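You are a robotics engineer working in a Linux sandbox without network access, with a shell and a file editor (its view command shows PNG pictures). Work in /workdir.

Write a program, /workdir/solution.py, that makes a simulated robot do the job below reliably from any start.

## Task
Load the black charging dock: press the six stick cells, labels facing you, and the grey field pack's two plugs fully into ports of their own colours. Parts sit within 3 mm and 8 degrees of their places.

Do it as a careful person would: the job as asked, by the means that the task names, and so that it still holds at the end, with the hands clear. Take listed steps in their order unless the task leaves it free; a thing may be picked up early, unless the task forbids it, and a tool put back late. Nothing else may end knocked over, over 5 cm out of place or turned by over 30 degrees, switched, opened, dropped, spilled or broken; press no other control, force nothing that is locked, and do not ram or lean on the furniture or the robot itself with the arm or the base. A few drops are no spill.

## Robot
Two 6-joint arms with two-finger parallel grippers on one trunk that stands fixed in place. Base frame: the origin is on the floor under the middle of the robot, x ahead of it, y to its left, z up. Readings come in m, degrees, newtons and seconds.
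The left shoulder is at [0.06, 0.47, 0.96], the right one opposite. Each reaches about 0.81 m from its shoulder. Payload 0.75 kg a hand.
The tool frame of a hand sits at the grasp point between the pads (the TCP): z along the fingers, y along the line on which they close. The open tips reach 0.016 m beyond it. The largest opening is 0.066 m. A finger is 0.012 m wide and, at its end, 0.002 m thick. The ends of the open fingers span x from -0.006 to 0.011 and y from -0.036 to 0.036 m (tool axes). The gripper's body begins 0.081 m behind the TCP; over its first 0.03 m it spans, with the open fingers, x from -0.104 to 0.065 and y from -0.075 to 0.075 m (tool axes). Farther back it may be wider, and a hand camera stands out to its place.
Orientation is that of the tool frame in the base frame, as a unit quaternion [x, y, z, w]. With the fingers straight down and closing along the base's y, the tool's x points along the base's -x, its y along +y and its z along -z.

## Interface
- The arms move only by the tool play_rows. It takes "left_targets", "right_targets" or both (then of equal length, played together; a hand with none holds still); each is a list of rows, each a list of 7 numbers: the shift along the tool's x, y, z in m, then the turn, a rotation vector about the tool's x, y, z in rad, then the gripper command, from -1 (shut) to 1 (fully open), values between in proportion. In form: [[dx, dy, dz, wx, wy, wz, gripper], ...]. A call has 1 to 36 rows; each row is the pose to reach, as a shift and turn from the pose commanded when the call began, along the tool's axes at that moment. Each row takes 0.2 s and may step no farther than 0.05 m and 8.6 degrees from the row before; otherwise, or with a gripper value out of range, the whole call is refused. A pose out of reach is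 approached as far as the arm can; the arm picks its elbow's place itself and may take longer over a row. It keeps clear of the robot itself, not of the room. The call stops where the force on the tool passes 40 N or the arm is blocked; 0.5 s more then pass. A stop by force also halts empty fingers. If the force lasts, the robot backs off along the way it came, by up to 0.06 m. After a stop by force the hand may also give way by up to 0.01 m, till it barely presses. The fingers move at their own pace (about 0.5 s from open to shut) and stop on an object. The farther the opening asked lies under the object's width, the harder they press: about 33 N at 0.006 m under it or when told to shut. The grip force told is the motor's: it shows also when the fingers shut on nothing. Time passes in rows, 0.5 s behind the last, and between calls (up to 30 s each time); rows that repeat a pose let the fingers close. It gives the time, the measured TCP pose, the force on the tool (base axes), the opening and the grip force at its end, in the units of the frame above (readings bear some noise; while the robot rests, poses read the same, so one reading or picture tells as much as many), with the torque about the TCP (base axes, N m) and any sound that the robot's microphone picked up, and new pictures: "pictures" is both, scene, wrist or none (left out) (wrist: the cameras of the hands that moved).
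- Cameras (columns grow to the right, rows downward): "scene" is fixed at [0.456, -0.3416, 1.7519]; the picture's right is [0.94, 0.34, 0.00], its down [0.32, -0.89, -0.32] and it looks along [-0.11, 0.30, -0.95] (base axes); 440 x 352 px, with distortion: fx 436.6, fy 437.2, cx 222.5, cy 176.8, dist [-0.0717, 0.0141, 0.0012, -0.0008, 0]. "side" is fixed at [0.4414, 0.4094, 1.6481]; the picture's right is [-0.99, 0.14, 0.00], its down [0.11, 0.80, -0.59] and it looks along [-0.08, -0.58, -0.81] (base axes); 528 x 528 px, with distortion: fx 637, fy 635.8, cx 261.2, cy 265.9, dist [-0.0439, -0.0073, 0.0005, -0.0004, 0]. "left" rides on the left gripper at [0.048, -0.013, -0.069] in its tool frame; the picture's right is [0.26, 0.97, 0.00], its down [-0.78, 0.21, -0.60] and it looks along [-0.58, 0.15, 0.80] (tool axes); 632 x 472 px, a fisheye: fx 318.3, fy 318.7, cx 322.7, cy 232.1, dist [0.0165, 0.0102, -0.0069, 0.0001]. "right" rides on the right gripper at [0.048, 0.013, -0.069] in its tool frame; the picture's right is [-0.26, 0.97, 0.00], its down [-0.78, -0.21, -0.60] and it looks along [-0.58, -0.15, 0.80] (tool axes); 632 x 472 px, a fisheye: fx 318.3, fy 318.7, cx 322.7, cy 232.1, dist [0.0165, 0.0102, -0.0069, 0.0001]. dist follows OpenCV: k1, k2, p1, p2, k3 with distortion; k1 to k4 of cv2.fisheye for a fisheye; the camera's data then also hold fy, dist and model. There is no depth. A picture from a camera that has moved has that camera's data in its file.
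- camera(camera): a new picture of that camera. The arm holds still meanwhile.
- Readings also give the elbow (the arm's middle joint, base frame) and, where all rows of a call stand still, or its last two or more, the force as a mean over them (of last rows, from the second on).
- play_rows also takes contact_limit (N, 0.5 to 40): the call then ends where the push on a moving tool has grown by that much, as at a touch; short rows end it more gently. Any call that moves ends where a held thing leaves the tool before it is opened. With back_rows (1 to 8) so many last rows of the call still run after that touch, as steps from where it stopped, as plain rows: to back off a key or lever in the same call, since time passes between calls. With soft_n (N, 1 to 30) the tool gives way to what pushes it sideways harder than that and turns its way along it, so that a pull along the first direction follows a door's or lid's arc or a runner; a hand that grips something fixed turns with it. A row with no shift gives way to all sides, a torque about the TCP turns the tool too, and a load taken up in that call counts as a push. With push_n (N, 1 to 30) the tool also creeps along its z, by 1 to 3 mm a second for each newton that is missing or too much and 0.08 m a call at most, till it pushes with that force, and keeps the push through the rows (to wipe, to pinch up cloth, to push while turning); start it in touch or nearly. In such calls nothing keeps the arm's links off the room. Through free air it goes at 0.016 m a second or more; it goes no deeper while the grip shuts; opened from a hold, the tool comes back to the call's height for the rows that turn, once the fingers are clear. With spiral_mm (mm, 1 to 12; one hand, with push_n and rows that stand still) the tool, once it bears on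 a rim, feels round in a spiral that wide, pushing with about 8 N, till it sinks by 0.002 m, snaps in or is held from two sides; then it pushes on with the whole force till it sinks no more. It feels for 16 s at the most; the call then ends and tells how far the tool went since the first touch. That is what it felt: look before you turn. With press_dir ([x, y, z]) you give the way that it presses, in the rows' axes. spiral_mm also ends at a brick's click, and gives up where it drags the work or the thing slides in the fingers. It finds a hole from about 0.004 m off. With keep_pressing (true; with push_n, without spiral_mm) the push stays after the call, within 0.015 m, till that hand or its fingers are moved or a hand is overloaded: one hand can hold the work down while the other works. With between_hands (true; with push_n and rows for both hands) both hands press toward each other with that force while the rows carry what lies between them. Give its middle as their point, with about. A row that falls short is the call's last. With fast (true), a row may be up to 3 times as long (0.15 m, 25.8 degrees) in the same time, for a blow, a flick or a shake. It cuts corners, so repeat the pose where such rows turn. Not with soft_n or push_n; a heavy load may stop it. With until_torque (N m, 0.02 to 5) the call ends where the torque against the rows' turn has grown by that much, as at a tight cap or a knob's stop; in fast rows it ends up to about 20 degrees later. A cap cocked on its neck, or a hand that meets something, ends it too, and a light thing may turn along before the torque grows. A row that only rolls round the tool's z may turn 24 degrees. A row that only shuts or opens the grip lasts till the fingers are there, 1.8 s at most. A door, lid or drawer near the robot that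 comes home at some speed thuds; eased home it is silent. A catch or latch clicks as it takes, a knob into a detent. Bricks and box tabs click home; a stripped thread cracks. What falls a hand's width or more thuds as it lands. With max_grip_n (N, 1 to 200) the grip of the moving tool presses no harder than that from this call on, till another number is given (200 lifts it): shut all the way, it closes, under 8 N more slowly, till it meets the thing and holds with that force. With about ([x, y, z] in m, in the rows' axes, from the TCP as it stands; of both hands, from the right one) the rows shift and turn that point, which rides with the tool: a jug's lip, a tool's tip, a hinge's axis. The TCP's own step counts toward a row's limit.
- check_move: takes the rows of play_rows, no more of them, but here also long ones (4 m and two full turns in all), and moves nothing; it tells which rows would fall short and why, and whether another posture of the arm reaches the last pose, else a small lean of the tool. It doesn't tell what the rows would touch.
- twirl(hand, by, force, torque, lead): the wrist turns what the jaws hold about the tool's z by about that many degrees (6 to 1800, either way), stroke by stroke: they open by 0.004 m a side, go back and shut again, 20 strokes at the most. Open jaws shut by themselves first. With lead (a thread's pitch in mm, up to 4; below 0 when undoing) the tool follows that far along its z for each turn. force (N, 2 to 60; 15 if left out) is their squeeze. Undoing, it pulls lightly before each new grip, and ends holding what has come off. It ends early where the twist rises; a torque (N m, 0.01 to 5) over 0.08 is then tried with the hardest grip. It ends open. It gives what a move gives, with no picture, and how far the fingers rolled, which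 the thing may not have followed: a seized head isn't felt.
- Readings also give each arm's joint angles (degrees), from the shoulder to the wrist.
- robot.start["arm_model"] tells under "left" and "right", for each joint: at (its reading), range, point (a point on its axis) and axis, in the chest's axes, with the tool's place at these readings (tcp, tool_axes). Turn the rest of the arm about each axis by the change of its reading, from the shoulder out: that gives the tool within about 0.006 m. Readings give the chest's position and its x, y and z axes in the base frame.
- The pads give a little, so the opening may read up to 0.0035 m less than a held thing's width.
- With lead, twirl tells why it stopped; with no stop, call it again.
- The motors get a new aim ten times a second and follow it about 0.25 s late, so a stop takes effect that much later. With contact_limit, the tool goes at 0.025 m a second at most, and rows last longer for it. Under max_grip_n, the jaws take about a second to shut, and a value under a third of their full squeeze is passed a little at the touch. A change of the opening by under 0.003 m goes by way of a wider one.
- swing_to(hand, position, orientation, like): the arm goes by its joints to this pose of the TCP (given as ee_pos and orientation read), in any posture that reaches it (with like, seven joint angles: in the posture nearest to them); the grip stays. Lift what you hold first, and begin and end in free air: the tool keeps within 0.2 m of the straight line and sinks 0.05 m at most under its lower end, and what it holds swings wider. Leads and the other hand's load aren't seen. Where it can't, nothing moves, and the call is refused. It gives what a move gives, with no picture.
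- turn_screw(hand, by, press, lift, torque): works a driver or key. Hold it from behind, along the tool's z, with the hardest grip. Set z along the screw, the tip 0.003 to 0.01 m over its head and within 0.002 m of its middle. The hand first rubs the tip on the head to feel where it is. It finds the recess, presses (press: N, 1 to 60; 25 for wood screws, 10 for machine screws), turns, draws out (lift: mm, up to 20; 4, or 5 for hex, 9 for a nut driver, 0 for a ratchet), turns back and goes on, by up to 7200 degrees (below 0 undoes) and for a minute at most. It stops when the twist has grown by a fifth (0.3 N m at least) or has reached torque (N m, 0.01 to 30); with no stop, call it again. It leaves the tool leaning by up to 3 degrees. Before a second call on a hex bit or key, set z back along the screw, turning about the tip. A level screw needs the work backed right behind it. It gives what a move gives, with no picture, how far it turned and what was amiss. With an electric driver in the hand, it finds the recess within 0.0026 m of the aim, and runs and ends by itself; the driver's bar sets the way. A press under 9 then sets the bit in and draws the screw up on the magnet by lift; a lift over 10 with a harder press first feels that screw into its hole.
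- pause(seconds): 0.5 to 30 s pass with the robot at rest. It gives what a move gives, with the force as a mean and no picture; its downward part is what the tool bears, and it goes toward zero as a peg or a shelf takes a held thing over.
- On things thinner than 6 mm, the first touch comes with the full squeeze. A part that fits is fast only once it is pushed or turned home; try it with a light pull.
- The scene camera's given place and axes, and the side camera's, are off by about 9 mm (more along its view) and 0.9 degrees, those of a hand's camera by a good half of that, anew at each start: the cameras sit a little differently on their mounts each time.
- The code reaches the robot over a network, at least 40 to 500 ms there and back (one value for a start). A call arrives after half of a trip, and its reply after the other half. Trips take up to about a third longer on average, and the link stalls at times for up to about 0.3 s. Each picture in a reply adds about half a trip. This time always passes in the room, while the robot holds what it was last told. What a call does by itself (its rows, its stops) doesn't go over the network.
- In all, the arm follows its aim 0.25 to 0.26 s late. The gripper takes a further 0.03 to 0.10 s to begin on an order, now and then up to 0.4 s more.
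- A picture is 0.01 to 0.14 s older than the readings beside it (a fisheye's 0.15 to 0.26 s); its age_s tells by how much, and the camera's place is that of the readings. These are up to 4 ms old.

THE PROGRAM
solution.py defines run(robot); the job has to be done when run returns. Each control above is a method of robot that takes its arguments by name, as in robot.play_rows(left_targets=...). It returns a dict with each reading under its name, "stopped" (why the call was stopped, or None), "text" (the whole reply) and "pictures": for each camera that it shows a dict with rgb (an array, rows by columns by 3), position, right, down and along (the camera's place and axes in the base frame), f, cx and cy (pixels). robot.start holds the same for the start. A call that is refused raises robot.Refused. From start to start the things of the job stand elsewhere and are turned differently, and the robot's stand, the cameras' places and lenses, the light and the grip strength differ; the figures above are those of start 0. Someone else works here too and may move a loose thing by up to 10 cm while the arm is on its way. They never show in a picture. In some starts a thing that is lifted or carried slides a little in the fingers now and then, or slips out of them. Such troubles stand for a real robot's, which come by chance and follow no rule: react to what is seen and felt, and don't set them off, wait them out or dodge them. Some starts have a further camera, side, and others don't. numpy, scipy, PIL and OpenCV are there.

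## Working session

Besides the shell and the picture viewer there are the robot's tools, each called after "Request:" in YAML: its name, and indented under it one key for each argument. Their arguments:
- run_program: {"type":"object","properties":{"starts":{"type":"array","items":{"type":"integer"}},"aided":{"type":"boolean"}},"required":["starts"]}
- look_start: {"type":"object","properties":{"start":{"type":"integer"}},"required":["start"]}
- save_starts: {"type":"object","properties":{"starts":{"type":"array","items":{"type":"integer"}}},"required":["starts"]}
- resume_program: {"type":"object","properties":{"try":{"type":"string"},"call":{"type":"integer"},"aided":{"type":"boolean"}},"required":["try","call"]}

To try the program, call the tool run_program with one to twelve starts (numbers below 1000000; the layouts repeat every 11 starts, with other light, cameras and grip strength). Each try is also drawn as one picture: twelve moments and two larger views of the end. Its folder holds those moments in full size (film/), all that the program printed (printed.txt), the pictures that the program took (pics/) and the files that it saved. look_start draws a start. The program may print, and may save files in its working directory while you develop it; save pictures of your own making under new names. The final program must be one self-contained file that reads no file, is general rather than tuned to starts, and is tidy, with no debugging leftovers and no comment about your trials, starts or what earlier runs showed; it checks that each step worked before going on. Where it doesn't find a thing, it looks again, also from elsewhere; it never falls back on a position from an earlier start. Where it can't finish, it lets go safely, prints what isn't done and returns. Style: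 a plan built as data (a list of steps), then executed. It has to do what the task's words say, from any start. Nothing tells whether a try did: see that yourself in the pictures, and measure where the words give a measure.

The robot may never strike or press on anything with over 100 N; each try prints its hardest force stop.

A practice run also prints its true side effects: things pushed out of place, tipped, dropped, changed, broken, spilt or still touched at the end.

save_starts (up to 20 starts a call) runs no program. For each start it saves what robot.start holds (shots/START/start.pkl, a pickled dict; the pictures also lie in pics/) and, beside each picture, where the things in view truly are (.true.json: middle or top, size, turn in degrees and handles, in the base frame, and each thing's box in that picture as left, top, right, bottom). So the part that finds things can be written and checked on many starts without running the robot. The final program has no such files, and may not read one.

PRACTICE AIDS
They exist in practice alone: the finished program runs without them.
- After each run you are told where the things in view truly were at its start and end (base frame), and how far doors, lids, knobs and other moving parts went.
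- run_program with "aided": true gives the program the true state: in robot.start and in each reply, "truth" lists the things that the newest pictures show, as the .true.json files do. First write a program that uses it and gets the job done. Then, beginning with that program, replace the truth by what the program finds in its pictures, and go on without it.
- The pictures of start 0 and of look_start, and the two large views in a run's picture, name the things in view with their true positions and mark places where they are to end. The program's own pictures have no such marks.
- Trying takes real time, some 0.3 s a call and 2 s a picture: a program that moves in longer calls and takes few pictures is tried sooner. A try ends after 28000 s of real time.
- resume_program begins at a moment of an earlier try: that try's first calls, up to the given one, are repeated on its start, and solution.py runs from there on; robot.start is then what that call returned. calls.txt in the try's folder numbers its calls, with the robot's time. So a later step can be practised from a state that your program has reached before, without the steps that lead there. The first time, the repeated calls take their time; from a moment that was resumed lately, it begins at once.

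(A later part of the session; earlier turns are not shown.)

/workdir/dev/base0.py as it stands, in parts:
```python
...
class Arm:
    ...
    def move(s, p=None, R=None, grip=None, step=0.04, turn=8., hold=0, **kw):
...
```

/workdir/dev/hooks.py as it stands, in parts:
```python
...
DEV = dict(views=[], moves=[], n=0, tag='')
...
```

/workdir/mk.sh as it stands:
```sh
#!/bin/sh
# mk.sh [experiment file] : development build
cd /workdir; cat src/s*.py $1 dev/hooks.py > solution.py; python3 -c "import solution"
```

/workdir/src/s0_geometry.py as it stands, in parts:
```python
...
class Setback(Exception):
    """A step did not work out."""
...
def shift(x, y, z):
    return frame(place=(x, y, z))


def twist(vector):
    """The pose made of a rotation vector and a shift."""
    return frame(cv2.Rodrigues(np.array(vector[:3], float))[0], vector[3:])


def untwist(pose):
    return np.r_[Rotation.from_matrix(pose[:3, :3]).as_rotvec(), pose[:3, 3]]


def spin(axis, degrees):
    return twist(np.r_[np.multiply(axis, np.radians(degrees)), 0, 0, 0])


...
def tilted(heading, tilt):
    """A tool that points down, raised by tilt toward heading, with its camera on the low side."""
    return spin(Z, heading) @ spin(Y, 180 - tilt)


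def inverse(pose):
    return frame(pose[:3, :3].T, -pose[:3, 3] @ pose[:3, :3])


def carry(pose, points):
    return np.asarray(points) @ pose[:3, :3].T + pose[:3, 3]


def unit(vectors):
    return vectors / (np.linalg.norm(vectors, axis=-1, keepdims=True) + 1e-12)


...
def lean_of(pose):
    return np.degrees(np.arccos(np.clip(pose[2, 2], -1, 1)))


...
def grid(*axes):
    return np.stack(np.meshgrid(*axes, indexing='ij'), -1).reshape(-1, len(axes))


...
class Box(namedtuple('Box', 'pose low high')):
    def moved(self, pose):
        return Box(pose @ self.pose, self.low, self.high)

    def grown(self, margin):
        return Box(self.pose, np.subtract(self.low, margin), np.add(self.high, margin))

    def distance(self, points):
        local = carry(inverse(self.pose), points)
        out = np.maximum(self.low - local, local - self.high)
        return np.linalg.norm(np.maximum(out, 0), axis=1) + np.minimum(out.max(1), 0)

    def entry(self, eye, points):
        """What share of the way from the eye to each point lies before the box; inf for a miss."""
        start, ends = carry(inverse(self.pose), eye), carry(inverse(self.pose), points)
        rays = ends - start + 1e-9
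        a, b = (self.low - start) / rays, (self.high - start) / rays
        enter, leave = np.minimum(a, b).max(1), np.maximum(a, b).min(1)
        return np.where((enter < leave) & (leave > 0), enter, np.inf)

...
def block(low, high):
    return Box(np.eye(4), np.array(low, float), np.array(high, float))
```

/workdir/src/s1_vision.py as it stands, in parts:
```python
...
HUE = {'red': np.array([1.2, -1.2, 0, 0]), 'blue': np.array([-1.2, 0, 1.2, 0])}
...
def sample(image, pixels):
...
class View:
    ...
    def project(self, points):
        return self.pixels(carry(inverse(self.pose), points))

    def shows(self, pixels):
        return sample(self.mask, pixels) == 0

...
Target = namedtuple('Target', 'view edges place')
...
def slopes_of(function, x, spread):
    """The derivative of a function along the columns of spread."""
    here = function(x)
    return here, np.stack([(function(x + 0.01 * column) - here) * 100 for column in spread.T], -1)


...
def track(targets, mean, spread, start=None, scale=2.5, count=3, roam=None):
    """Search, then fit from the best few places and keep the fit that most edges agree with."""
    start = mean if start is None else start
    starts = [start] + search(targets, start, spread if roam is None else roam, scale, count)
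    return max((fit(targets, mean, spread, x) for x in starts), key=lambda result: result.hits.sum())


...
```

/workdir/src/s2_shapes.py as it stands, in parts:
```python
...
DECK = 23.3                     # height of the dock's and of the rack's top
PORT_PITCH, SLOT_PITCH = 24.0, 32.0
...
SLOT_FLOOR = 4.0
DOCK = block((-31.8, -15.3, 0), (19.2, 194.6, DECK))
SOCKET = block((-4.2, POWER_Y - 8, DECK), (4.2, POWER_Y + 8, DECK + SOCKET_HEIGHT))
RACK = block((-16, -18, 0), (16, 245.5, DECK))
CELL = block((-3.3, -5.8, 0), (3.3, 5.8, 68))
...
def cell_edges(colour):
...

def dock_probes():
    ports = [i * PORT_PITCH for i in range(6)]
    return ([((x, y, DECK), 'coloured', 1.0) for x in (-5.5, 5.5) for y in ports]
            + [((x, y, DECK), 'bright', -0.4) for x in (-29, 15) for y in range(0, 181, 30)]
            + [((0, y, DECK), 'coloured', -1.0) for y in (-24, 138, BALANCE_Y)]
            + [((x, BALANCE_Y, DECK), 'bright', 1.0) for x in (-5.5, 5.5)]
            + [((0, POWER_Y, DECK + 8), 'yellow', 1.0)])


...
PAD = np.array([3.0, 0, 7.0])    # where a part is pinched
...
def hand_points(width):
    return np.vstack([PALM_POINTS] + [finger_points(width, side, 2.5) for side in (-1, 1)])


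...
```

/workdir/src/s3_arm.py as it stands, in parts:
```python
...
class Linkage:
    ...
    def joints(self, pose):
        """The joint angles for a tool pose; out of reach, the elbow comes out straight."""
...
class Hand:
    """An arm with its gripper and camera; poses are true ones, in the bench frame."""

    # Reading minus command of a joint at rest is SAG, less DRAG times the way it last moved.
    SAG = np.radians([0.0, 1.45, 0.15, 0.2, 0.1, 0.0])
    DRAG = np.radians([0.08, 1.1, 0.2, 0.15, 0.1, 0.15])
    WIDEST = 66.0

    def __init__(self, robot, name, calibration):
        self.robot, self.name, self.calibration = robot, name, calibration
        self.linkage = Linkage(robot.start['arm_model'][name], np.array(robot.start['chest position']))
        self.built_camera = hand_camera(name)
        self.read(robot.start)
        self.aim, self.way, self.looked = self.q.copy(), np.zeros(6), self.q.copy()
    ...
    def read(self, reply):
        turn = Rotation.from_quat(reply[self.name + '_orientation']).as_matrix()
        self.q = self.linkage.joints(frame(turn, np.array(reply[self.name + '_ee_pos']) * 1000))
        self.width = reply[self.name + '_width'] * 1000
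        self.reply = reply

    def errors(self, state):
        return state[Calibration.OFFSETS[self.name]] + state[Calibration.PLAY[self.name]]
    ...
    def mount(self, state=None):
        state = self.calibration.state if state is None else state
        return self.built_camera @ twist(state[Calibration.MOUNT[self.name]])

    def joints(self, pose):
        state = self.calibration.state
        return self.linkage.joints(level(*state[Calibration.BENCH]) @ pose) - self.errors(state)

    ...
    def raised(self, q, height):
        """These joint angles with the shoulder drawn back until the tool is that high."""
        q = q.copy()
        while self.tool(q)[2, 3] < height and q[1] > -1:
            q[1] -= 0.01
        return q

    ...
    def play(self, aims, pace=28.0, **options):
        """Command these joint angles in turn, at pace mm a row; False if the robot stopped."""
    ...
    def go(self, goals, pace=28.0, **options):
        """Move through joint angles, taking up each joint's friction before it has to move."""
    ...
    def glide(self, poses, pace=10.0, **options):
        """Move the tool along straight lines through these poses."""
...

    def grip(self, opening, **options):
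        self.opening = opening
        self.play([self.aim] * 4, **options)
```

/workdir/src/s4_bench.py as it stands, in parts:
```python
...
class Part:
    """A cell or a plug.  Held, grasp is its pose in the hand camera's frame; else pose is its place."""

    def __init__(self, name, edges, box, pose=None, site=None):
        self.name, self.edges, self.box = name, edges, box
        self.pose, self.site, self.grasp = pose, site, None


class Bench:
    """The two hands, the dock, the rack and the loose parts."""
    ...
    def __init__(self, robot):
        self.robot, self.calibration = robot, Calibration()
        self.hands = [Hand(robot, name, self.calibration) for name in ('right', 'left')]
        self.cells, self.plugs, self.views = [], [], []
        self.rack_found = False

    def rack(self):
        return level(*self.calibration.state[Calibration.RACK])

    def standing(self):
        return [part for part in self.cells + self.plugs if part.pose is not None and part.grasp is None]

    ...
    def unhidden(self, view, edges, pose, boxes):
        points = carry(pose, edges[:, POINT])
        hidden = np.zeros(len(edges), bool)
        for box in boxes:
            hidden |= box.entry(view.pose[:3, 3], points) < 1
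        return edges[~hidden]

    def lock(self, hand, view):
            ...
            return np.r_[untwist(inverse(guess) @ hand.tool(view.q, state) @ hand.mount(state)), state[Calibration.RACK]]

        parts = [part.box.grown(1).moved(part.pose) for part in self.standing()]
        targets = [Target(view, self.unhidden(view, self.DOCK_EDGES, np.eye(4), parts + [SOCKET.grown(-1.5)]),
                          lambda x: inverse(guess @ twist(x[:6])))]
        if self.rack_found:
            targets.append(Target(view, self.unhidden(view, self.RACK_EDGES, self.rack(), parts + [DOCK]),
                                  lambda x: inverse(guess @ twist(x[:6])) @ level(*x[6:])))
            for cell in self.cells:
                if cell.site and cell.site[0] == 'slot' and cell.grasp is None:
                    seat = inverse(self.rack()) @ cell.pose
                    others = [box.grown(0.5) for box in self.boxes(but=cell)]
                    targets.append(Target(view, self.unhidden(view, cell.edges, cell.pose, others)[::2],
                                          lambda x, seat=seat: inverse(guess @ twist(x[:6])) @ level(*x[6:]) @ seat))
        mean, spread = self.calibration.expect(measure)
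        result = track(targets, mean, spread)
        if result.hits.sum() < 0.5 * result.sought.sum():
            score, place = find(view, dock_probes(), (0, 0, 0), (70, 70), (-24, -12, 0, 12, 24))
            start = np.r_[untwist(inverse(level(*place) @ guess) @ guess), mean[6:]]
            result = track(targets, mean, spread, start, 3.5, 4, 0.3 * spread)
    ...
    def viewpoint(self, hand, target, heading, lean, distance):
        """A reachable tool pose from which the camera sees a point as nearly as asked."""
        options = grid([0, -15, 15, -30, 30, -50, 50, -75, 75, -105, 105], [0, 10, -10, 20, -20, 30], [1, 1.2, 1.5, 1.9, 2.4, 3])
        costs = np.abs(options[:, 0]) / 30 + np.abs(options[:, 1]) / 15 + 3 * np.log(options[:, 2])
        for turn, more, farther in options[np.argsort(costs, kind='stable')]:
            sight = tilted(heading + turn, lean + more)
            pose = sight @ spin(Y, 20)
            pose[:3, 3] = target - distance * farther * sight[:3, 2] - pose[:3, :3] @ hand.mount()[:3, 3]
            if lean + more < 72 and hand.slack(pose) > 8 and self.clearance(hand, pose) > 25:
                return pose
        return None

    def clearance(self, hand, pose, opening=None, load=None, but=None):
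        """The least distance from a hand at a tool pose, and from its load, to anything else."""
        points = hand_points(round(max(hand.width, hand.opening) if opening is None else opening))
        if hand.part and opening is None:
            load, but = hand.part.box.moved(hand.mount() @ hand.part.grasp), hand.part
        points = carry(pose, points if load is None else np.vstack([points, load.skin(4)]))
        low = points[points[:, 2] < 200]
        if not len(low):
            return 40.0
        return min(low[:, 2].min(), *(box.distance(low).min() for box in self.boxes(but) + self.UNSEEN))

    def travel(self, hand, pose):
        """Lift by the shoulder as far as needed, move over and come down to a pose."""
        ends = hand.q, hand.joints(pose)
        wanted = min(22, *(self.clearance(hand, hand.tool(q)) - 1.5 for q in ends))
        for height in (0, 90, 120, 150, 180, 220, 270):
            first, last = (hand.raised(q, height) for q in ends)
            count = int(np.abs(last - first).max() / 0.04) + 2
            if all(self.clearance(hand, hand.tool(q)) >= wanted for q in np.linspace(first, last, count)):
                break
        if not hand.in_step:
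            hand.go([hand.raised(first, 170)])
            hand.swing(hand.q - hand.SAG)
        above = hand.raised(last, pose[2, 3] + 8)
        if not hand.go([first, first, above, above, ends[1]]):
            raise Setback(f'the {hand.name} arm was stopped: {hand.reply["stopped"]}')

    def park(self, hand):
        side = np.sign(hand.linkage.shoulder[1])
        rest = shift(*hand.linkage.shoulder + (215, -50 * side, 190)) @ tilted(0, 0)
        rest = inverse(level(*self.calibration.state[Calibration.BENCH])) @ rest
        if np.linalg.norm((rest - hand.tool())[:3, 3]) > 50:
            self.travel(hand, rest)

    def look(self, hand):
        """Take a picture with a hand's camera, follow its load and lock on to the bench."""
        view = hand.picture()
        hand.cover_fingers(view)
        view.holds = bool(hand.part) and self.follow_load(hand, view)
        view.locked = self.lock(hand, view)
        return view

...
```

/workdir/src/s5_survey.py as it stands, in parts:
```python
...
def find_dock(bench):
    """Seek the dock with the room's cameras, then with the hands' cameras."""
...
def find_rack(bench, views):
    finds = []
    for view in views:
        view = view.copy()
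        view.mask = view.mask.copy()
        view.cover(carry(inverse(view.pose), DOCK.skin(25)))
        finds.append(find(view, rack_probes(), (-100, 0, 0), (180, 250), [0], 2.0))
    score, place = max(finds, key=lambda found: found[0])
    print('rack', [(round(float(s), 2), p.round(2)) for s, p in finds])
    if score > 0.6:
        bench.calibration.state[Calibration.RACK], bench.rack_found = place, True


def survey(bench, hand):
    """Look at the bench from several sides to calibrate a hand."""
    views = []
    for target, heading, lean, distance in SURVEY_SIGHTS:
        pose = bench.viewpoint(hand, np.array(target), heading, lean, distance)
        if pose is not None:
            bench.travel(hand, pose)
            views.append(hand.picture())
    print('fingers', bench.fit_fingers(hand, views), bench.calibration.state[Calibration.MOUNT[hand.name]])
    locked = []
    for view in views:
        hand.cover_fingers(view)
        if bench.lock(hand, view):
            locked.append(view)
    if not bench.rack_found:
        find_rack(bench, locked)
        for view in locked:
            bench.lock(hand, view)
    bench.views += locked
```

```bash
cd /workdir
python3 - <<'E'
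s=open('/workdir/src/s3_arm.py').read()
s=s.replace("[0.0, 1.45, 0.15, 0.2, 0.1, 0.0]","[0.0, 1.3, 0.4, 0.25, 0.05, 0.0]").replace("[0.08, 1.1, 0.2, 0.15, 0.1, 0.15]","[0.12, 1.15, 0.2, 0.0, 0.05, 0.15]")
s=s.replace('''    def grip(self, opening, **options):''','''    def steer(self, point, target, rounds=4):
        """Bend the wrist until a point of the tool will pass through target as the shoulder moves.

        The wrist trembles, so its lag is averaged.  Returns the shoulder's turn left to go.
        """
        lags, free = [], [1, 3, 4]
        for _ in range(rounds):
            lags.append(self.q - self.aim)
            change = np.zeros(6)
            for _ in range(2):
                here, slopes = slopes_of(lambda q: carry(self.tool(q), point),
                                         self.aim + np.mean(lags, 0) + change, 0.01 * np.eye(6)[:, free])
                change[free] += 0.01 * np.linalg.solve(slopes.T @ slopes + 0.01 * np.eye(3), slopes.T @ (target - here))
            self.play([self.aim + np.clip(change, -0.03, 0.03) * (0, 0, 0, 1, 1, 0)])
        return change[1]

    def grip(self, opening, **options):''')
s=s.replace("        self.reply = reply\n","        self.reply = reply\n        self.heard = 'snap' in reply['text'] or 'click' in reply['text']\n")
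s+='''
    def load(self):
        """The pose of the held part."""
        return self.tool() @ self.mount() @ self.part.grasp

    def carrying_to(self, pose):
        """The tool pose that brings the held part to a pose."""
        return pose @ inverse(self.mount() @ self.part.grasp)
'''
open('/workdir/src/s3_arm.py','w').write(s)

s=open('/workdir/src/s2_shapes.py').read()
s=s.replace('''def dock_probes():''','''# A shape has its edges, its box, and the grasps that suit it as (height of the pinch, tilts).
Shape = namedtuple('Shape', 'edges box pinches')
SHAPES = {colour: Shape(cell_edges(colour), CELL, [(50, range(30, 61, 5))]) for colour in HUE}

# A site takes parts of the named kinds at the listed turns.  A part's nose is over its rim at
# the height clear above the seat, and can only pass the height catch if it is in the hole.
Site = namedtuple('Site', 'name on_rack place takes turns clear catch')


def dock_probes():''')
open('/workdir/src/s2_shapes.py','w').write(s)

s=open('/workdir/src/s4_bench.py').read()
s=s.replace('''    def __init__(self, name, edges, box, pose=None, site=None):
        self.name, self.edges, self.box = name, edges, box
        self.pose, self.site, self.grasp = pose, site, None
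''','''    def __init__(self, kind, pose=None, site=None, turn=0):
        self.kind, self.pose, self.site, self.turn, self.grasp = kind, pose, site, turn, None
        self.edges, self.box, self.pinches = SHAPES[kind]

    def racked(self):
        return self.site is not None and self.site.on_rack

    def docked(self):
        return self.site is not None and not self.site.on_rack
''')
s=s.replace("self.cells, self.plugs, self.views = [], [], []","self.cells, self.plugs, self.sites, self.views = [], [], [], []")
s=s.replace('''    def standing(self):''','''    def seat(self, site, turn):
        return (self.rack() if site.on_rack else np.eye(4)) @ shift(*site.place) @ spin(Z, turn)

    def standing(self):''')
s=s.replace("if cell.site and cell.site[0] == 'slot' and cell.grasp is None:","if cell.racked():")
s=s.replace('''        for cell in self.cells:
            if cell.site and cell.site[0] == 'slot':
                cell.pose = self.rack() @ inverse(before) @ cell.pose
''','''        for part in self.standing():
            if part.racked():
                part.pose = self.rack() @ inverse(before) @ part.pose
''')
s=s.replace('''        low = points[points[:, 2] < 200]
        if not len(low):
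            return 40.0
        return min(low[:, 2].min(), *(box.distance(low).min() for box in self.boxes(but) + self.UNSEEN))
''','''        return min(points[:, 2].min(), *gaps(points, self.boxes(but) + self.UNSEEN))
''')
s+='''
    def refit(self, part, views, pose, spread):
        """Fit a standing part near a pose: the pose found and the share of its edges that agree."""
        boxes = [box.grown(0.3) for box in self.boxes(but=part)]
        middle = shift(0, 0, part.box.high[2] / 2)
        targets = [Target(view, self.unhidden(view, part.edges, pose, boxes),
                          lambda x, view=view: inverse(view.pose) @ pose @ middle @ twist(x) @ inverse(middle))
                   for view in views]
        result = track(targets, np.zeros(6), np.diag(spread), count=2)
        print('    refit', part.kind, result.hits, result.sought, np.degrees(result.state[:3]), result.state[3:])
        return pose @ middle @ twist(result.state) @ inverse(middle), result.hits.sum() / max(result.sought.sum(), 12)
'''
open('/workdir/src/s4_bench.py','w').write(s)

s=open('/workdir/src/s0_geometry.py').read()
s+='''

def gaps(points, boxes, far=40.0):
    """The least distance from the points to each box, up to far."""
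    found = []
    for box in boxes:
        middle = carry(box.pose, np.add(box.low, box.high) / 2)
        reach = np.abs(box.pose[:3, :3]) @ np.subtract(box.high, box.low) / 2 + far
        near = points[np.abs(points[:, 2] - middle[2]) < reach[2]]
        near = near[(np.abs(near[:, :2] - middle[:2]) < reach[:2]).all(1)]
        found.append(box.distance(near).min(initial=far))
    return np.array(found)
'''
open('/workdir/src/s0_geometry.py','w').write(s)

s=open('/workdir/src/s5_survey.py').read()
s=s.replace("    print('rack', [(round(float(s), 2), p.round(2)) for s, p in finds])\n","")
s+='''

def chroma(colours, colour):
    return colours @ HUE[colour] / (colours[..., 3] + 12)


def read_ports(bench):
    """List the dock's cell ports by the colours of their pads."""
    for i in range(6):
        points = grid((-5.5, 5.5), i * PORT_PITCH + np.arange(-6, 7, 3), [DECK])
        colours = np.vstack([sample(view.image, view.project(points)[view.shows(view.project(points))])
                             for view in bench.views])
        colour = max(HUE, key=lambda name: np.median(chroma(colours, name)))
        bench.sites.append(Site(f'{colour} port {i + 1}', False, (0, i * PORT_PITCH, DECK - 6.4), (colour,), (0,), 6.4, 6.4))


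def read_cell(bench, views, seat):
    """The colour and turn of a cell at a seat, and how clearly they beat the next best; None if empty."""
    blinds = [block((-6, -6, 0), (6, 6, 68)).moved(bench.rack() @ shift(0, i * SLOT_PITCH, SLOT_FLOOR)) for i in range(6)]
    blinds = [box for box in blinds + bench.boxes() if box.distance(carry(seat, [(0, 0, 40)]))[0] > 5]
    scores, total = dict.fromkeys(itertools.product(HUE, (0, 90, 180, 270)), 0.0), 1.0
    for view in views:
        eye = view.pose[:3, 3]
        across = unit(np.cross(seat[:3, 3] - eye, Z))
        points = seat[:3, 3] + grid(np.arange(-7, 7.1), np.arange(22, 67, 2)) @ np.array([across, Z])
        free = view.shows(view.project(points))
        for box in blinds:
            free &= np.isinf(box.entry(eye, points)) if box.high[2] > 60 else box.entry(eye, points) > 1
        if free.sum() < 60:
            continue
        points, weight = points[free], min(1.0, (150 / np.linalg.norm(eye - seat[:3, 3])) ** 2)
        colours = sample(view.image, view.project(points))
        total += weight * len(points)
        for colour, turn in scores:
            pose = seat @ spin(Z, turn)
            share = CELL.grown(-0.3).moved(pose).entry(eye, points)
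            x, y, z = carry(inverse(pose), eye + np.minimum(share, 2)[:, None] * (points - eye)).T
            plain = np.isfinite(share) & ~((x < -2.9) & (np.abs(y) < 4.5) & (z > 29.6) & (z < 61.5))
            strength = chroma(colours, colour)
            middle = max(0.55 * np.percentile(strength, 90), 0.25)
            scores[colour, turn] += weight * np.clip(3 * (strength[plain] / middle - 1), -1, 1).sum()
    (colour, turn), second = sorted(scores, key=scores.get, reverse=True)[:2]
    print('    cell', colour, turn, round(scores[colour, turn] / total, 3), second, round(scores[second] / total, 3), int(total))
    return colour, turn, (scores[colour, turn] - scores[second]) / total, scores[colour, turn] / total


def read_rack(bench):
    """List the cells in the rack, taking closer looks where a label is in doubt."""
    for i in range(6):
        place = (0, i * SLOT_PITCH, SLOT_FLOOR)
        for heading in (40, -40, 0, None):
            seat = bench.rack() @ shift(*place)
            colour, turn, margin, strength = read_cell(bench, bench.views, seat)
            if margin > 0.035 or heading is None:
                break
            view = glance(bench, carry(seat, (0, 0, 45)), heading, 50, 150)
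            bench.views += [view] if view and view.locked else []
        turns = (turn % 180, turn % 180 + 180) if strength > 0.03 else ()
        bench.sites.append(Site(f'slot {i + 1}', True, place, tuple(HUE), turns, DECK - SLOT_FLOOR, DECK - SLOT_FLOOR - 7))
        if turns:
            bench.cells.append(Part(colour, bench.seat(bench.sites[-1], turn), bench.sites[-1], turn))


def glance(bench, target, heading, lean, distance):
    """Look at a point with the free hand that can best do so."""
    offers = [(*bench.viewpoint(hand, target, heading, lean, distance), hand) for hand in bench.hands if not hand.part]
    _, pose, hand = min(offers, key=lambda offer: offer[0] + 0.7 * (offer[2] is not bench.busy))
    if pose is None:
        return None
    bench.travel(hand, pose)
    return bench.look(hand)
'''
s=s.replace("        pose = bench.viewpoint(hand, np.array(target), heading, lean, distance)","        _, pose = bench.viewpoint(hand, np.array(target), heading, lean, distance)")
open('/workdir/src/s5_survey.py','w').write(s)

s=open('/workdir/src/s4_bench.py').read()
s=s.replace('''        for turn, more, farther in options[np.argsort(costs, kind='stable')]:
''','''        for cost, turn, more, farther in sorted(zip(costs, *options.T)):
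''').replace('''self.clearance(hand, pose) > 25:
                return pose
        return None''','''self.clearance(hand, pose) > 25:
                return cost, pose
        return np.inf, None''').replace('"""A reachable tool pose from which the camera sees a point as nearly as asked."""','"""A reachable tool pose that sees a point as nearly as asked, and how far off that is."""')
s=s.replace("        self.rack_found = False\n","        self.rack_found, self.busy = False, None\n")
s=s.replace('''        ends = hand.q, hand.joints(pose)
''','''        if self.busy not in (None, hand):
            self.park(self.busy)
        self.busy = hand
        ends = hand.q, hand.joints(pose)
''')
s=s.replace('''            self.travel(hand, rest)
''','''            self.travel(hand, rest)
        self.busy = None
''')
open('/workdir/src/s4_bench.py','w').write(s)
E
cat > src/s7_planner.py <<'E'


# ---------------------------------------------------------------- planning the moves

Grasp = namedtuple('Grasp', 'tool width cost')      # tool is the tool's pose in the part's frame
Move = namedtuple('Move', 'part hand grasp site turn')
BACK_OFF = 30           # a hand comes and goes along its fingers from so far
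WIDE, NARROW = 10, 4    # how much wider than a part the fingers are to take it and to leave it


def grasps(part):
    for (height, tilts), side in itertools.product(part.pinches, (0, 90, 180, 270)):
        width = 2 * part.box.high[0 if side % 180 else 1]
        for tilt in tilts:
            yield Grasp(shift(0, 0, height) @ tilted(side, tilt) @ shift(*-PAD), width,
                        (abs(tilt - 42) / 40) ** 2 + 0.1 * (side != 0))


class Planner:
    """Finds the cheapest moves that bring parts to their ports, by way of the rack where needed."""

    def __init__(self, bench, parts, shunned=()):
        self.bench, self.parts, self.shunned = bench, parts, shunned
        kinds = {part.kind for part in parts}
        self.spots = [(site, turn) for site in bench.sites if kinds & set(site.takes) for turn in site.turns]
        self.poses = [bench.seat(*spot) for spot in self.spots]
        self.start = []
        for part in parts:
            if part.site is None:
                self.spots.append((None, len(self.spots)))
                self.poses.append(part.pose)
            self.start.append(len(self.spots) - 1 if part.site is None else self.spots.index((part.site, part.turn)))
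        bulk = {part.kind: part.box for part in parts}
        self.bodies = [next(bulk[kind] for kind in site.takes if kind in bulk) if site else parts[self.start.index(i)].box
                       for i, (site, _) in enumerate(self.spots)]
        self.fixed = [DOCK, SOCKET, RACK.moved(bench.rack())] + bench.UNSEEN + [
            part.box.moved(part.pose) for part in bench.standing() if part not in parts]
        self.grasps = {part.kind: list(grasps(part)) for part in parts}
        self.room, self.stance, self.offers = map(functools.lru_cache(None), (self.room, self.stance, self.offers))

    def room(self, kind, spot, index, opening):
        """The cost of a grasp's nearness to fixed things, and to a part at each other spot."""
        grasp = self.grasps[kind][index]
        tool, points = self.poses[spot] @ grasp.tool, hand_points(round(grasp.width + opening))
        points = np.vstack([carry(tool @ shift(0, 0, -back), points) for back in (0, BACK_OFF / 2, BACK_OFF)])
        fixed = min(points[:, 2].min(), *gaps(points, self.fixed, 10))
        if fixed < 2:
            return np.inf, None
        others = gaps(points, [box.moved(pose) for box, pose in zip(self.bodies, self.poses)], 8)
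        others[[site is not None and site == self.spots[spot][0] for site, _ in self.spots]] = 8
        others[spot] = 8
        return 0.05 * max(0, 8 - fixed), np.where(others < 0.5, np.inf, 0.03 * (8 - others))

    def stance(self, kind, spot, index, hand):
        """The cost of an arm's strain at a grasp."""
        tool = self.poses[spot] @ self.grasps[kind][index].tool
        slack = min(hand.slack(pose) for pose in (tool, tool @ shift(0, 0, -BACK_OFF), shift(0, 0, 30) @ tool))
        return np.inf if slack < 9 else (max(0, 28 - slack) / 20) ** 2

    def offers(self, kind, source, goal):
        """The ways to move a part between two spots: cost, cost per occupied spot, hand and grasp."""
        found = []
        for hand, (index, grasp) in itertools.product(self.bench.hands, enumerate(self.grasps[kind])):
            cost = 1 + grasp.cost + self.stance(kind, source, index, hand) + self.stance(kind, goal, index, hand)
            if cost < np.inf:
                (take, near_source), (leave, near_goal) = self.room(kind, source, index, WIDE), self.room(kind, goal, index, NARROW)
                if take + leave < np.inf:
                    found.append((cost + take + leave, near_source + near_goal, hand, grasp))
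        return found

    def solve(self):
        def left(state):
            return sum(self.spots[spot][0] is None or self.spots[spot][0].on_rack for spot in state)

        order, closed, best = itertools.count(), set(), (np.inf, [])
        queue = [(0, next(order), 0, tuple(self.start), [])]
        while queue and len(closed) < 4000:
            _, _, cost, state, moves = heapq.heappop(queue)
            if state in closed:
                continue
            closed.add(state)
            if left(state) < best[0]:
                best = left(state), moves
            if not left(state):
                break
            taken = {self.spots[spot][0] for spot in state}
            for i, (part, source) in enumerate(zip(self.parts, state)):
                if not left([source]):
                    continue
                rest = list(state[:i] + state[i + 1:])
                for goal, (site, turn) in enumerate(self.spots):
                    if site is None or part.kind not in site.takes or site in taken:
                        continue
                    ways = [(price + near[rest].sum(), hand, grasp) for price, near, hand, grasp in self.offers(part.kind, source, goal)]
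                    price, hand, grasp = min(ways, key=lambda way: way[0], default=(np.inf, None, None))
                    if price < np.inf:
                        price += 0.5 * site.on_rack + 0.05 * bool(moves and moves[-1].hand is not hand)
                        after = (*state[:i], goal, *state[i + 1:])
                        heapq.heappush(queue, (cost + price + 1.4 * left(after), next(order), cost + price, after,
                                               moves + [Move(part, hand, grasp, site, turn)]))
        print('plan', len(closed), round(cost, 2))
        return best[1]
E
cat > src/s8_steps.py <<'E'


# ---------------------------------------------------------------- taking and inserting

SHOULDER = np.radians([0, 1, 0, 0, 0, 0])


def take(bench, part, hand, grasp):
    """Grasp a part and lift it clear."""
    hand.opening = grasp.width + WIDE
    bench.travel(hand, part.pose @ grasp.tool @ shift(0, 0, -BACK_OFF))
    view = bench.look(hand)
    pose, share = bench.refit(part, [view], part.pose, [0.02, 0.02, 0.04, 0.6, 0.6, 0.4])
    if share < 0.5:
        raise Setback(f'the {part.kind} part is not where it was')
    part.pose = pose
    tool = part.pose @ grasp.tool
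    hand.glide([tool @ shift(0, 0, -12), shift(0, 0, 2) @ tool])
    hand.play([hand.aim + SHOULDER * np.degrees(hand.steer(PAD, carry(tool, PAD), 2))] * 2)
    print('    grasp error', untwist(inverse(tool) @ hand.tool())[3:])
    hand.grip(0)
    print('    width', hand.width)
    if not grasp.width - 3.5 < hand.width < grasp.width + 2:
        raise Setback(f'the fingers missed the {part.kind} part')
    rise = 15 + (part.site.clear if part.site else 15)
    hand.part, part.grasp, part.site = part, inverse(hand.tool() @ hand.mount()) @ part.pose, None
    hand.glide([shift(0, 0, rise) @ hand.tool()])
    if not bench.look(hand).holds:
        raise Setback(f'the {part.kind} part is not seen in the hand')


def height_over(hand, seat):
    return carry(inverse(seat), hand.load()[:3, 3])[2]


def enter(bench, hand, site, seat):
    """Bring the held part's nose into a hole, with no more than a light touch."""
    for attempt in range(8):
        mouth = hand.joints(hand.carrying_to(seat @ shift(0, 0, site.catch)))
        floor = hand.tool(mouth)[2, 3] - site.catch + site.clear
        hand.go([hand.raised(mouth, floor + 14)] * 2 + [hand.raised(mouth, floor + 3.5)], 5.0)
        if not bench.look(hand).holds:
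            raise Setback(f'the {hand.part.kind} part is not seen in the hand')
        nose = carry(hand.mount() @ hand.part.grasp, (0, 0, 0))
        way = np.degrees(hand.steer(nose, carry(seat, (0, 0, site.catch)) + DEV_OFFSET))
        hand.play([hand.aim + SHOULDER * (way + 0.75)] * 3, 1.5)
        print('    enter', attempt, carry(inverse(seat), hand.load()[:3, 3]), site.catch, np.degrees(hand.q - hand.aim))
        if height_over(hand, seat) < site.catch - 1.3:
            return
    raise Setback(f'the {hand.part.kind} part found no way into {site.name}')


def press(bench, hand, site, seat):
    """Push the held part down to its seat, keeping the hand over the hole."""
    for _ in range(30):
        if hand.heard or height_over(hand, seat) < 1.0 or (hand.aim - hand.q)[1] > np.radians(6):
            break
        upright = hand.joints(hand.carrying_to(seat @ shift(0, 0, height_over(hand, seat))))
        hand.play([hand.aim + 0.3 * SHOULDER + 0.4 * (upright - hand.q) * (SHOULDER == 0)])
        print('    press', carry(inverse(seat), hand.load()[:3, 3]), np.degrees(hand.q - hand.aim))


def let_go(bench, hand, seat):
    """Ease the push, stand the held part upright, open the fingers and draw back."""
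    part = hand.part
    hand.play([hand.q - hand.SAG + 0.8 * SHOULDER] * 2)
    pinch = carry(inverse(hand.mount() @ part.grasp), PAD)
    hand.steer(PAD, carry(seat, pinch), 2)
    hand.grip(hand.width + NARROW + 0.5)
    hand.part, part.grasp, part.pose = None, None, seat
    hand.glide([hand.tool() @ shift(0, 0, -BACK_OFF)])


def insert(bench, hand, site, turn):
    part, seat = hand.part, bench.seat(site, turn)
    bench.travel(hand, hand.carrying_to(seat @ shift(0, 0, site.clear + 22)))
    bench.look(hand)
    seat = bench.seat(site, turn)
    enter(bench, hand, site, seat)
    press(bench, hand, site, seat)
    let_go(bench, hand, seat)
    part.site, part.turn = site, turn
    part.pose, share = bench.refit(part, [bench.look(hand)], seat, [0.04, 0.04, 0.04, 1, 1, 2])
    print('    seated', part.kind, site.name, round(share, 2), untwist(inverse(seat) @ part.pose)[3:], round(lean_of(part.pose), 1))


def transfer(bench, move):
    take(bench, move.part, move.hand, move.grasp)
    insert(bench, move.hand, move.site, move.turn)


DEV_OFFSET = np.zeros(3)
E
cat > dev/x2.py <<'E'


def run(robot):
    bench = Bench(robot)
    find_dock(bench)
    for hand in bench.hands:
        survey(bench, hand)
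    read_ports(bench); read_rack(bench)
    print([s.name for s in bench.sites], [(c.kind, c.turn) for c in bench.cells])
    plan = Planner(bench, bench.cells).solve()
    for m in plan:
        t = m.grasp.tool
        print('MOVE', bench.cells.index(m.part), m.hand.name, 'side', round(np.degrees(np.arctan2(t[1, 2], t[0, 2]))), 'tilt', round(180 - lean_of(t)), m.site.name, m.turn)
    try:
        for m in plan:
            DEV['tag'] = m.site.name; print('== ', m.part.kind, m.site.name)
            transfer(bench, m)
    except Setback as e:
        print('SETBACK', e)
        return
    T = {t['name']: t for n, tr in DEV['truths'] for t in tr}
    c0 = [t['centre'] for t in robot.start['truth'] if t['name'] == 'stick cell'] + [t['centre'] for n, tr in DEV['truths'][:25] for t in tr if t['name'] == 'stick cell']
    O = np.array([c0[0][0] * 1000 + 136, min(c[1] for c in c0) * 1000 + 14, 868.]); DEV['O'] = O
    bench.UNSEEN = bench.UNSEEN + [block((-400, 190, 0), (110, 500, 45))]
    for h in bench.hands: h.opening = 66
    for name in ('field pack plug', 'balance plug'):
        p = np.array(T[name]['centre']) * 1000 - O; DEV['tag'] = name
        for heading, lean, d in ((0, 15, 200), (0, 50, 150), (-70, 50, 150), (70, 50, 150)):
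            if name == 'balance plug' and np.linalg.norm(np.subtract(T[name]['centre'], T['field pack plug']['centre'])) < 0.06: heading, lean = heading - 35 if lean > 20 else -130, 45
            glance(bench, p, heading, lean, d)
    for h in bench.hands[::-1]: bench.park(h)
E
./mk.sh dev/x2.py
```

```text
(no output)
```

Request:
run_program:
  starts: [1,3]
  aided: true

```text
start 1: the program ran to its end; ended at 570 s after 262 calls; force stops 0; side effects: stickcell is still touched; stickcell is still touched; picture: runs/007_start1/film.png
truly, at the start (base frame, m): stick cell middle [0.385, 0.056, 0.906], turned 90.0 degrees; stick cell middle [0.385, 0.12, 0.906], turned -90.0 degrees; stick cell middle [0.385, 0.024, 0.906], turned -90.0 degrees; stick cell middle [0.385, -0.04, 0.906], turned -90.0 degrees; stick cell middle [0.385, 0.088, 0.906], turned 0.0 degrees; stick cell middle [0.385, -0.008, 0.906], turned 0.0 degrees; field pack plug middle [0.423, 0.214, 0.882], turned 56.0 degrees; balance plug middle [0.453, 0.204, 0.879], turned -34.0 degrees; balance lead middle [0.411, 0.226, 0.907]; field pack lead middle [0.411, 0.203, 0.897]; spinner middle [0.46, -0.245, 0.998], turned -90.0 degrees; cracked airscrew middle [0.46, -0.245, 0.971], turned -65.0 degrees; field pack middle [0.504, 0.227, 0.882], turned 167.0 degrees; nut driver middle [0.605, 0.07, 0.877], turned 180.0 degrees; new airscrew middle [0.45, -0.38, 0.89], turned 0.0 degrees; flight battery middle [0.665, 0.141, 0.883], turned 91.0 degrees
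truly, at the end (base frame, m): stick cell middle [0.385, -0.008, 0.906], turned -178.0 degrees; stick cell middle [0.521, 0.046, 0.92], turned -89.0 degrees; stick cell middle [0.526, 0.069, 0.934], turned -90.0 degrees; stick cell middle [0.522, 0.022, 0.92], turned -92.0 degrees; stick cell middle [0.521, 0.094, 0.92], turned -88.0 degrees; stick cell middle [0.521, -0.026, 0.92], turned -86.0 degrees; field pack plug middle [0.423, 0.214, 0.882], turned 56.0 degrees; balance plug middle [0.453, 0.204, 0.879], turned -34.0 degrees; nut driver middle [0.605, 0.07, 0.877], turned 180.0 degrees; flight battery middle [0.665, 0.141, 0.883], turned 91.0 degrees; field pack middle [0.504, 0.227, 0.882], turned 167.0 degrees; field pack lead middle [0.411, 0.203, 0.897]; speed controller board middle [0.64, -0.06, 0.882], turned -90.0 degrees; balance lead middle [0.411, 0.226, 0.907]; blue battery plus lead middle [0.653, 0.237, 0.872]; blue battery minus lead middle [0.661, 0.237, 0.872]
truly, parts that move: pitch stick turns from 0 (shut) to 27 (open) degrees: -0 at the start, -0 to -0 on the way, -0 at the end
   enter 2 [-0.09 -0.3   4.67] 6.4 [-0.06  0.18 -0.12  0.23  0.35 -0.34]
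    press [-0.06 -0.75  3.35] [ 0.03 -0.17 -0.07 -0.28  0.32 -0.13]
  !! c208 play_rows None ['heard: snap']
    press [-0.15 -0.43  0.49] [ 0.09 -0.25 -0.28 -0.41  0.52 -0.06]
  [v40 c214] left lock True 165/194 [-0.04  0.   -0.  ][-0.3   0.74 -0.02]
    refit red [50] [60] [-0.16  0.82 -0.13] [ 0.31  0.04 -0.31]
    seated red red port 6 0.83 [-0.18 -0.05 -0.31] 0.8
==  red slot 2
  [v41 c216] left lock True 179/185 [-0.08  0.08 -0.09][ 0.49 -0.15  0.5 ]
    refit red [28] [37] [-0.02 -0.01 -1.04] [ 0.12 -0.08 -0.12]
    grasp error [-0.06  0.64 -0.31]
    width 5.7
  [v42 c223] left lock True 134/141 [-0.05  0.02 -0.02][-0.39  0.18 -0.06] load [41]/[58] [ 1.47 -0.28 -0.83][-0.69  0.15 -0.5 ] at [-135.33   80.34   38.63]
  [v43 c226] left lock True 238/264 [0.04 0.05 0.12][ 0.34 -0.51  0.84] load [51]/[58] [-0.35  0.26 -0.29][-0.02  0.27 -0.33] at [-137.07   18.69   41.42]
  [v44 c228] left lock True 151/170 [0.03 0.06 0.02][ 0.19 -0.29  0.27] load [48]/[58] [-0.26 -0.04 -0.31][-0.03  0.2  -0.02] at [-137.28   16.27   23.64]
    enter 0 [-0.73  0.86 12.68] 12.3 [ 0.01 -0.22  0.21  0.02  0.01  0.09]
  [v45 c235] left lock True 162/189 [-0.05 -0.04  0.03][-0.02 -0.18  0.04] load [48]/[58] [ 0.13  0.1  -0.2 ][-0.06  0.19 -0.19] at [-136.83   14.92   26.04]
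    enter 1 [-0.56  0.02  7.7 ] 12.3 [ 0.01  0.2   0.33 -0.08 -0.14 -0.03]
    press [-0.8  -0.09  3.88] [-0.06  0.15  0.4   0.17 -0.15 -0.22]
    press [-0.63 -0.17 -0.34] [-0.11  0.32  0.07  0.22  0.08 -0.05]
  [v46 c248] left lock True 164/184 [-0.    0.02  0.04][0.12 0.29 0.17]
    refit red [30] [30] [0.21 1.01 0.25] [-0.04  0.05 -0.07]
    seated red slot 2 1.0 [-0.64  0.18 -0.07] 1.0
==  blue blue port 5
  [v47 c251] left lock True 145/153 [-0.15  0.13 -0.12][0.14 0.31 0.38]
    refit blue [34] [40] [ 0.03 -0.1   0.19] [ 0.08 -0.06 -0.07]
    grasp error [ 0.44  1.25 -0.3 ]
    width 5.8999999999999995
  [v48 c258] left lock True 112/116 [-0.03  0.03  0.01][-0.07  0.07  0.02] load [43]/[58] [-1.42  0.44 -0.99][ 0.76  0.01 -0.27] at [-135.34   48.76   37.53]
  [v49 c260] left lock True 108/119 [ 0.03 -0.1  -0.04][-0.56  0.26 -0.02] load [36]/[60] [-1.16  0.41  1.86][-2.36 -0.54 -0.42] at [-3.51 94.72 42.06]
  [v50 c262] left lock True 119/131 [-0.   -0.02 -0.01][-0.42  0.16  0.27] load [18]/[60] [-1.59  1.6   0.5 ][-1.52 -0.58  1.3 ] at [-1.11 92.11 31.48]
SETBACK the blue part is not seen in the hand
calls 262 views 51 cpu 51

start 3: the program ran to its end; ended at 353 s after 153 calls; force stops 0; side effects: stickcell is still touched; picture: runs/007_start3/film.png
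truly, at the start (base frame, m): stick cell middle [0.435, -0.144, 0.906], turned 90.0 degrees; stick cell middle [0.435, -0.08, 0.906], turned -90.0 degrees; stick cell middle [0.435, -0.176, 0.906], turned -90.0 degrees; stick cell middle [0.435, -0.24, 0.906], turned -90.0 degrees; stick cell middle [0.435, -0.112, 0.906], turned 0.0 degrees; stick cell middle [0.435, -0.208, 0.906], turned 0.0 degrees; field pack plug middle [0.474, 0.014, 0.882], turned -12.0 degrees; balance plug middle [0.476, 0.048, 0.879], turned -175.0 degrees; balance lead middle [0.458, 0.078, 0.891]; field pack lead middle [0.486, 0.032, 0.897]; spinner middle [0.51, -0.445, 0.998], turned -90.0 degrees; cracked airscrew middle [0.51, -0.445, 0.971], turned -65.0 degrees; field pack middle [0.565, 0.08, 0.882], turned -177.0 degrees; new airscrew middle [0.5, -0.58, 0.89], turned 0.0 degrees; nut driver middle [0.655, -0.13, 0.877], turned 180.0 degrees; white battery plug middle [0.657, 0.16, 0.872], turned 179.0 degrees
truly, at the end (base frame, m): stick cell middle [0.435, -0.144, 0.906], turned 90.0 degrees; stick cell middle [0.435, -0.08, 0.906], turned -90.0 degrees; stick cell middle [0.572, -0.133, 0.926], turned -90.0 degrees; stick cell middle [0.572, -0.106, 0.92], turned -88.0 degrees; stick cell middle [0.435, -0.112, 0.906], turned 0.0 degrees; stick cell middle [0.572, -0.154, 0.92], turned -89.0 degrees; field pack plug middle [0.474, 0.014, 0.882], turned -12.0 degrees; balance plug middle [0.476, 0.048, 0.879], turned -175.0 degrees; nut driver middle [0.655, -0.13, 0.877], turned 180.0 degrees; flight battery middle [0.715, -0.059, 0.883], turned 91.0 degrees; speed controller board middle [0.69, -0.26, 0.882], turned -90.0 degrees; field pack lead middle [0.486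, 0.032, 0.897]; field pack middle [0.565, 0.08, 0.882], turned -177.0 degrees; blue battery plus lead middle [0.703, 0.037, 0.872]; blue battery minus lead middle [0.711, 0.037, 0.872]; balance lead middle [0.458, 0.078, 0.891]
truly, parts that move: rear left motor turns from 0 (shut) to 360 (open) degrees: -0 at the start, -0 to -0 on the way, -0 at the end; tape measure hook slides from 0 (shut) to 50 (open) mm: -0 at the start, -0 to -0 on the way, -0 at the end; pitch stick turns from 0 (shut) to 27 (open) degrees: -0 at the start, -0 to -0 on the way, -0 at the end
.05  0.11][ 0.28 -0.07 -0.23] load [94]/[97] [ 0.17  0.61 -0.14][-0.05 -0.01  0.01] at [ -1.08 120.07  26.81]
    enter 1 [0.9  0.7  5.64] 6.4 [-0.09 -0.19  0.38  0.24 -0.24  0.05]
  [v23 c97] right lock True 208/219 [-0.07  0.05 -0.05][ 0.03 -0.09  0.16] load [92]/[97] [-0.05  0.88 -0.02][-0.11  0.03  0.04] at [ -0.82 121.84  27.56]
    enter 2 [ 0.43 -0.58  5.29] 6.4 [-0.02 -0.33  0.56 -0.1  -0.24  0.42]
  [v24 c104] right lock True 213/222 [-0.03  0.04  0.  ][ 0.13 -0.13  0.11] load [93]/[97] [ 0.07 -0.06  0.21][ 0.02  0.01 -0.02] at [  0.24 121.7   29.17]
    enter 3 [ 0.49 -0.83  5.2 ] 6.4 [-0.07 -0.22  0.29 -0.09 -0.08 -0.07]
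  [v25 c111] right lock True 211/223 [ 0.02 -0.02 -0.02][-0.07  0.12 -0.24] load [91]/[97] [ 0.03 -0.17 -0.08][ 0.04 -0.01 -0.01] at [  0.46 121.79  30.29]
    enter 4 [ 0.51 -0.73  5.41] 6.4 [-0.01 -0.24  0.49  0.11 -0.02  0.05]
  [v26 c118] right lock True 207/218 [-0.02  0.04  0.  ][ 0.16 -0.25  0.03] load [92]/[97] [ 0.01  0.31 -0.03][-0.05 -0.    0.03] at [  1.5  119.92  30.35]
    enter 5 [ 0.03 -0.39  5.11] 6.4 [ 0.02 -0.4   0.49 -0.17 -0.05 -0.03]
  [v27 c125] right lock True 210/223 [-0.01 -0.   -0.01][ 0.02  0.08 -0.21] load [93]/[97] [ 0.03 -0.11 -0.27][ 0.05 -0.02 -0.03] at [ -1.76 120.19  26.22]
    enter 6 [1.12 0.63 5.05] 6.4 [-0.04 -0.04  0.07  0.55  0.16 -0.38]
    press [1.33 0.42 4.75] [ 0.14 -0.16 -0.28 -0.08  0.51 -0.19]
    press [0.99 0.3  2.99] [ 0.14 -0.55 -0.05 -0.31  0.19 -0.14]
  !! c133 play_rows None ['heard: snap']
    press [1.18 0.02 0.19] [ 0.1  -0.74  0.14 -0.58 -0.17  0.01]
  [v28 c139] right lock True 220/228 [-0.08 -0.01  0.04][ 0.2   0.55 -0.1 ]
    refit red [104] [112] [-0.51  1.09 -0.11] [0.39 0.24 0.14]
    seated red red port 6 0.93 [-0.25 -0.06  0.15] 1.2
==  blue blue port 5
  [v29 c142] right lock True 254/282 [-0.04  0.09 -0.01][-0.19 -0.75 -0.07]
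    refit blue [30] [37] [0.18 0.07 0.94] [-0.16 -0.04 -0.09]
    grasp error [ 0.29 -0.36  0.39]
    width 5.7
  [v30 c149] right lock True 200/206 [-0.04 -0.06 -0.03][ 0.21  0.38 -0.41] load [45]/[59] [ 0.12 -0.46 -0.1 ][ 0.11 -0.92 -0.42] at [-138.2    49.2    37.24]
  [v31 c151] right lock True 118/141 [ 0.28 -0.1   0.1 ][ 0.51 -1.24  0.05] load [29]/[69] [0.3  2.75 1.33][-3.17  0.21 -0.15] at [-5.95 95.4  40.92]
  [v32 c153] right lock True 123/142 [ 0.13 -0.07 -0.03][ 0.35  0.16 -0.02] load [25]/[60] [ 0.02 -1.46 -3.4 ][-0.01 -0.05 -0.09] at [ 2.41 93.36 23.14]
SETBACK the blue part is not seen in the hand
calls 153 views 33 cpu 29
```

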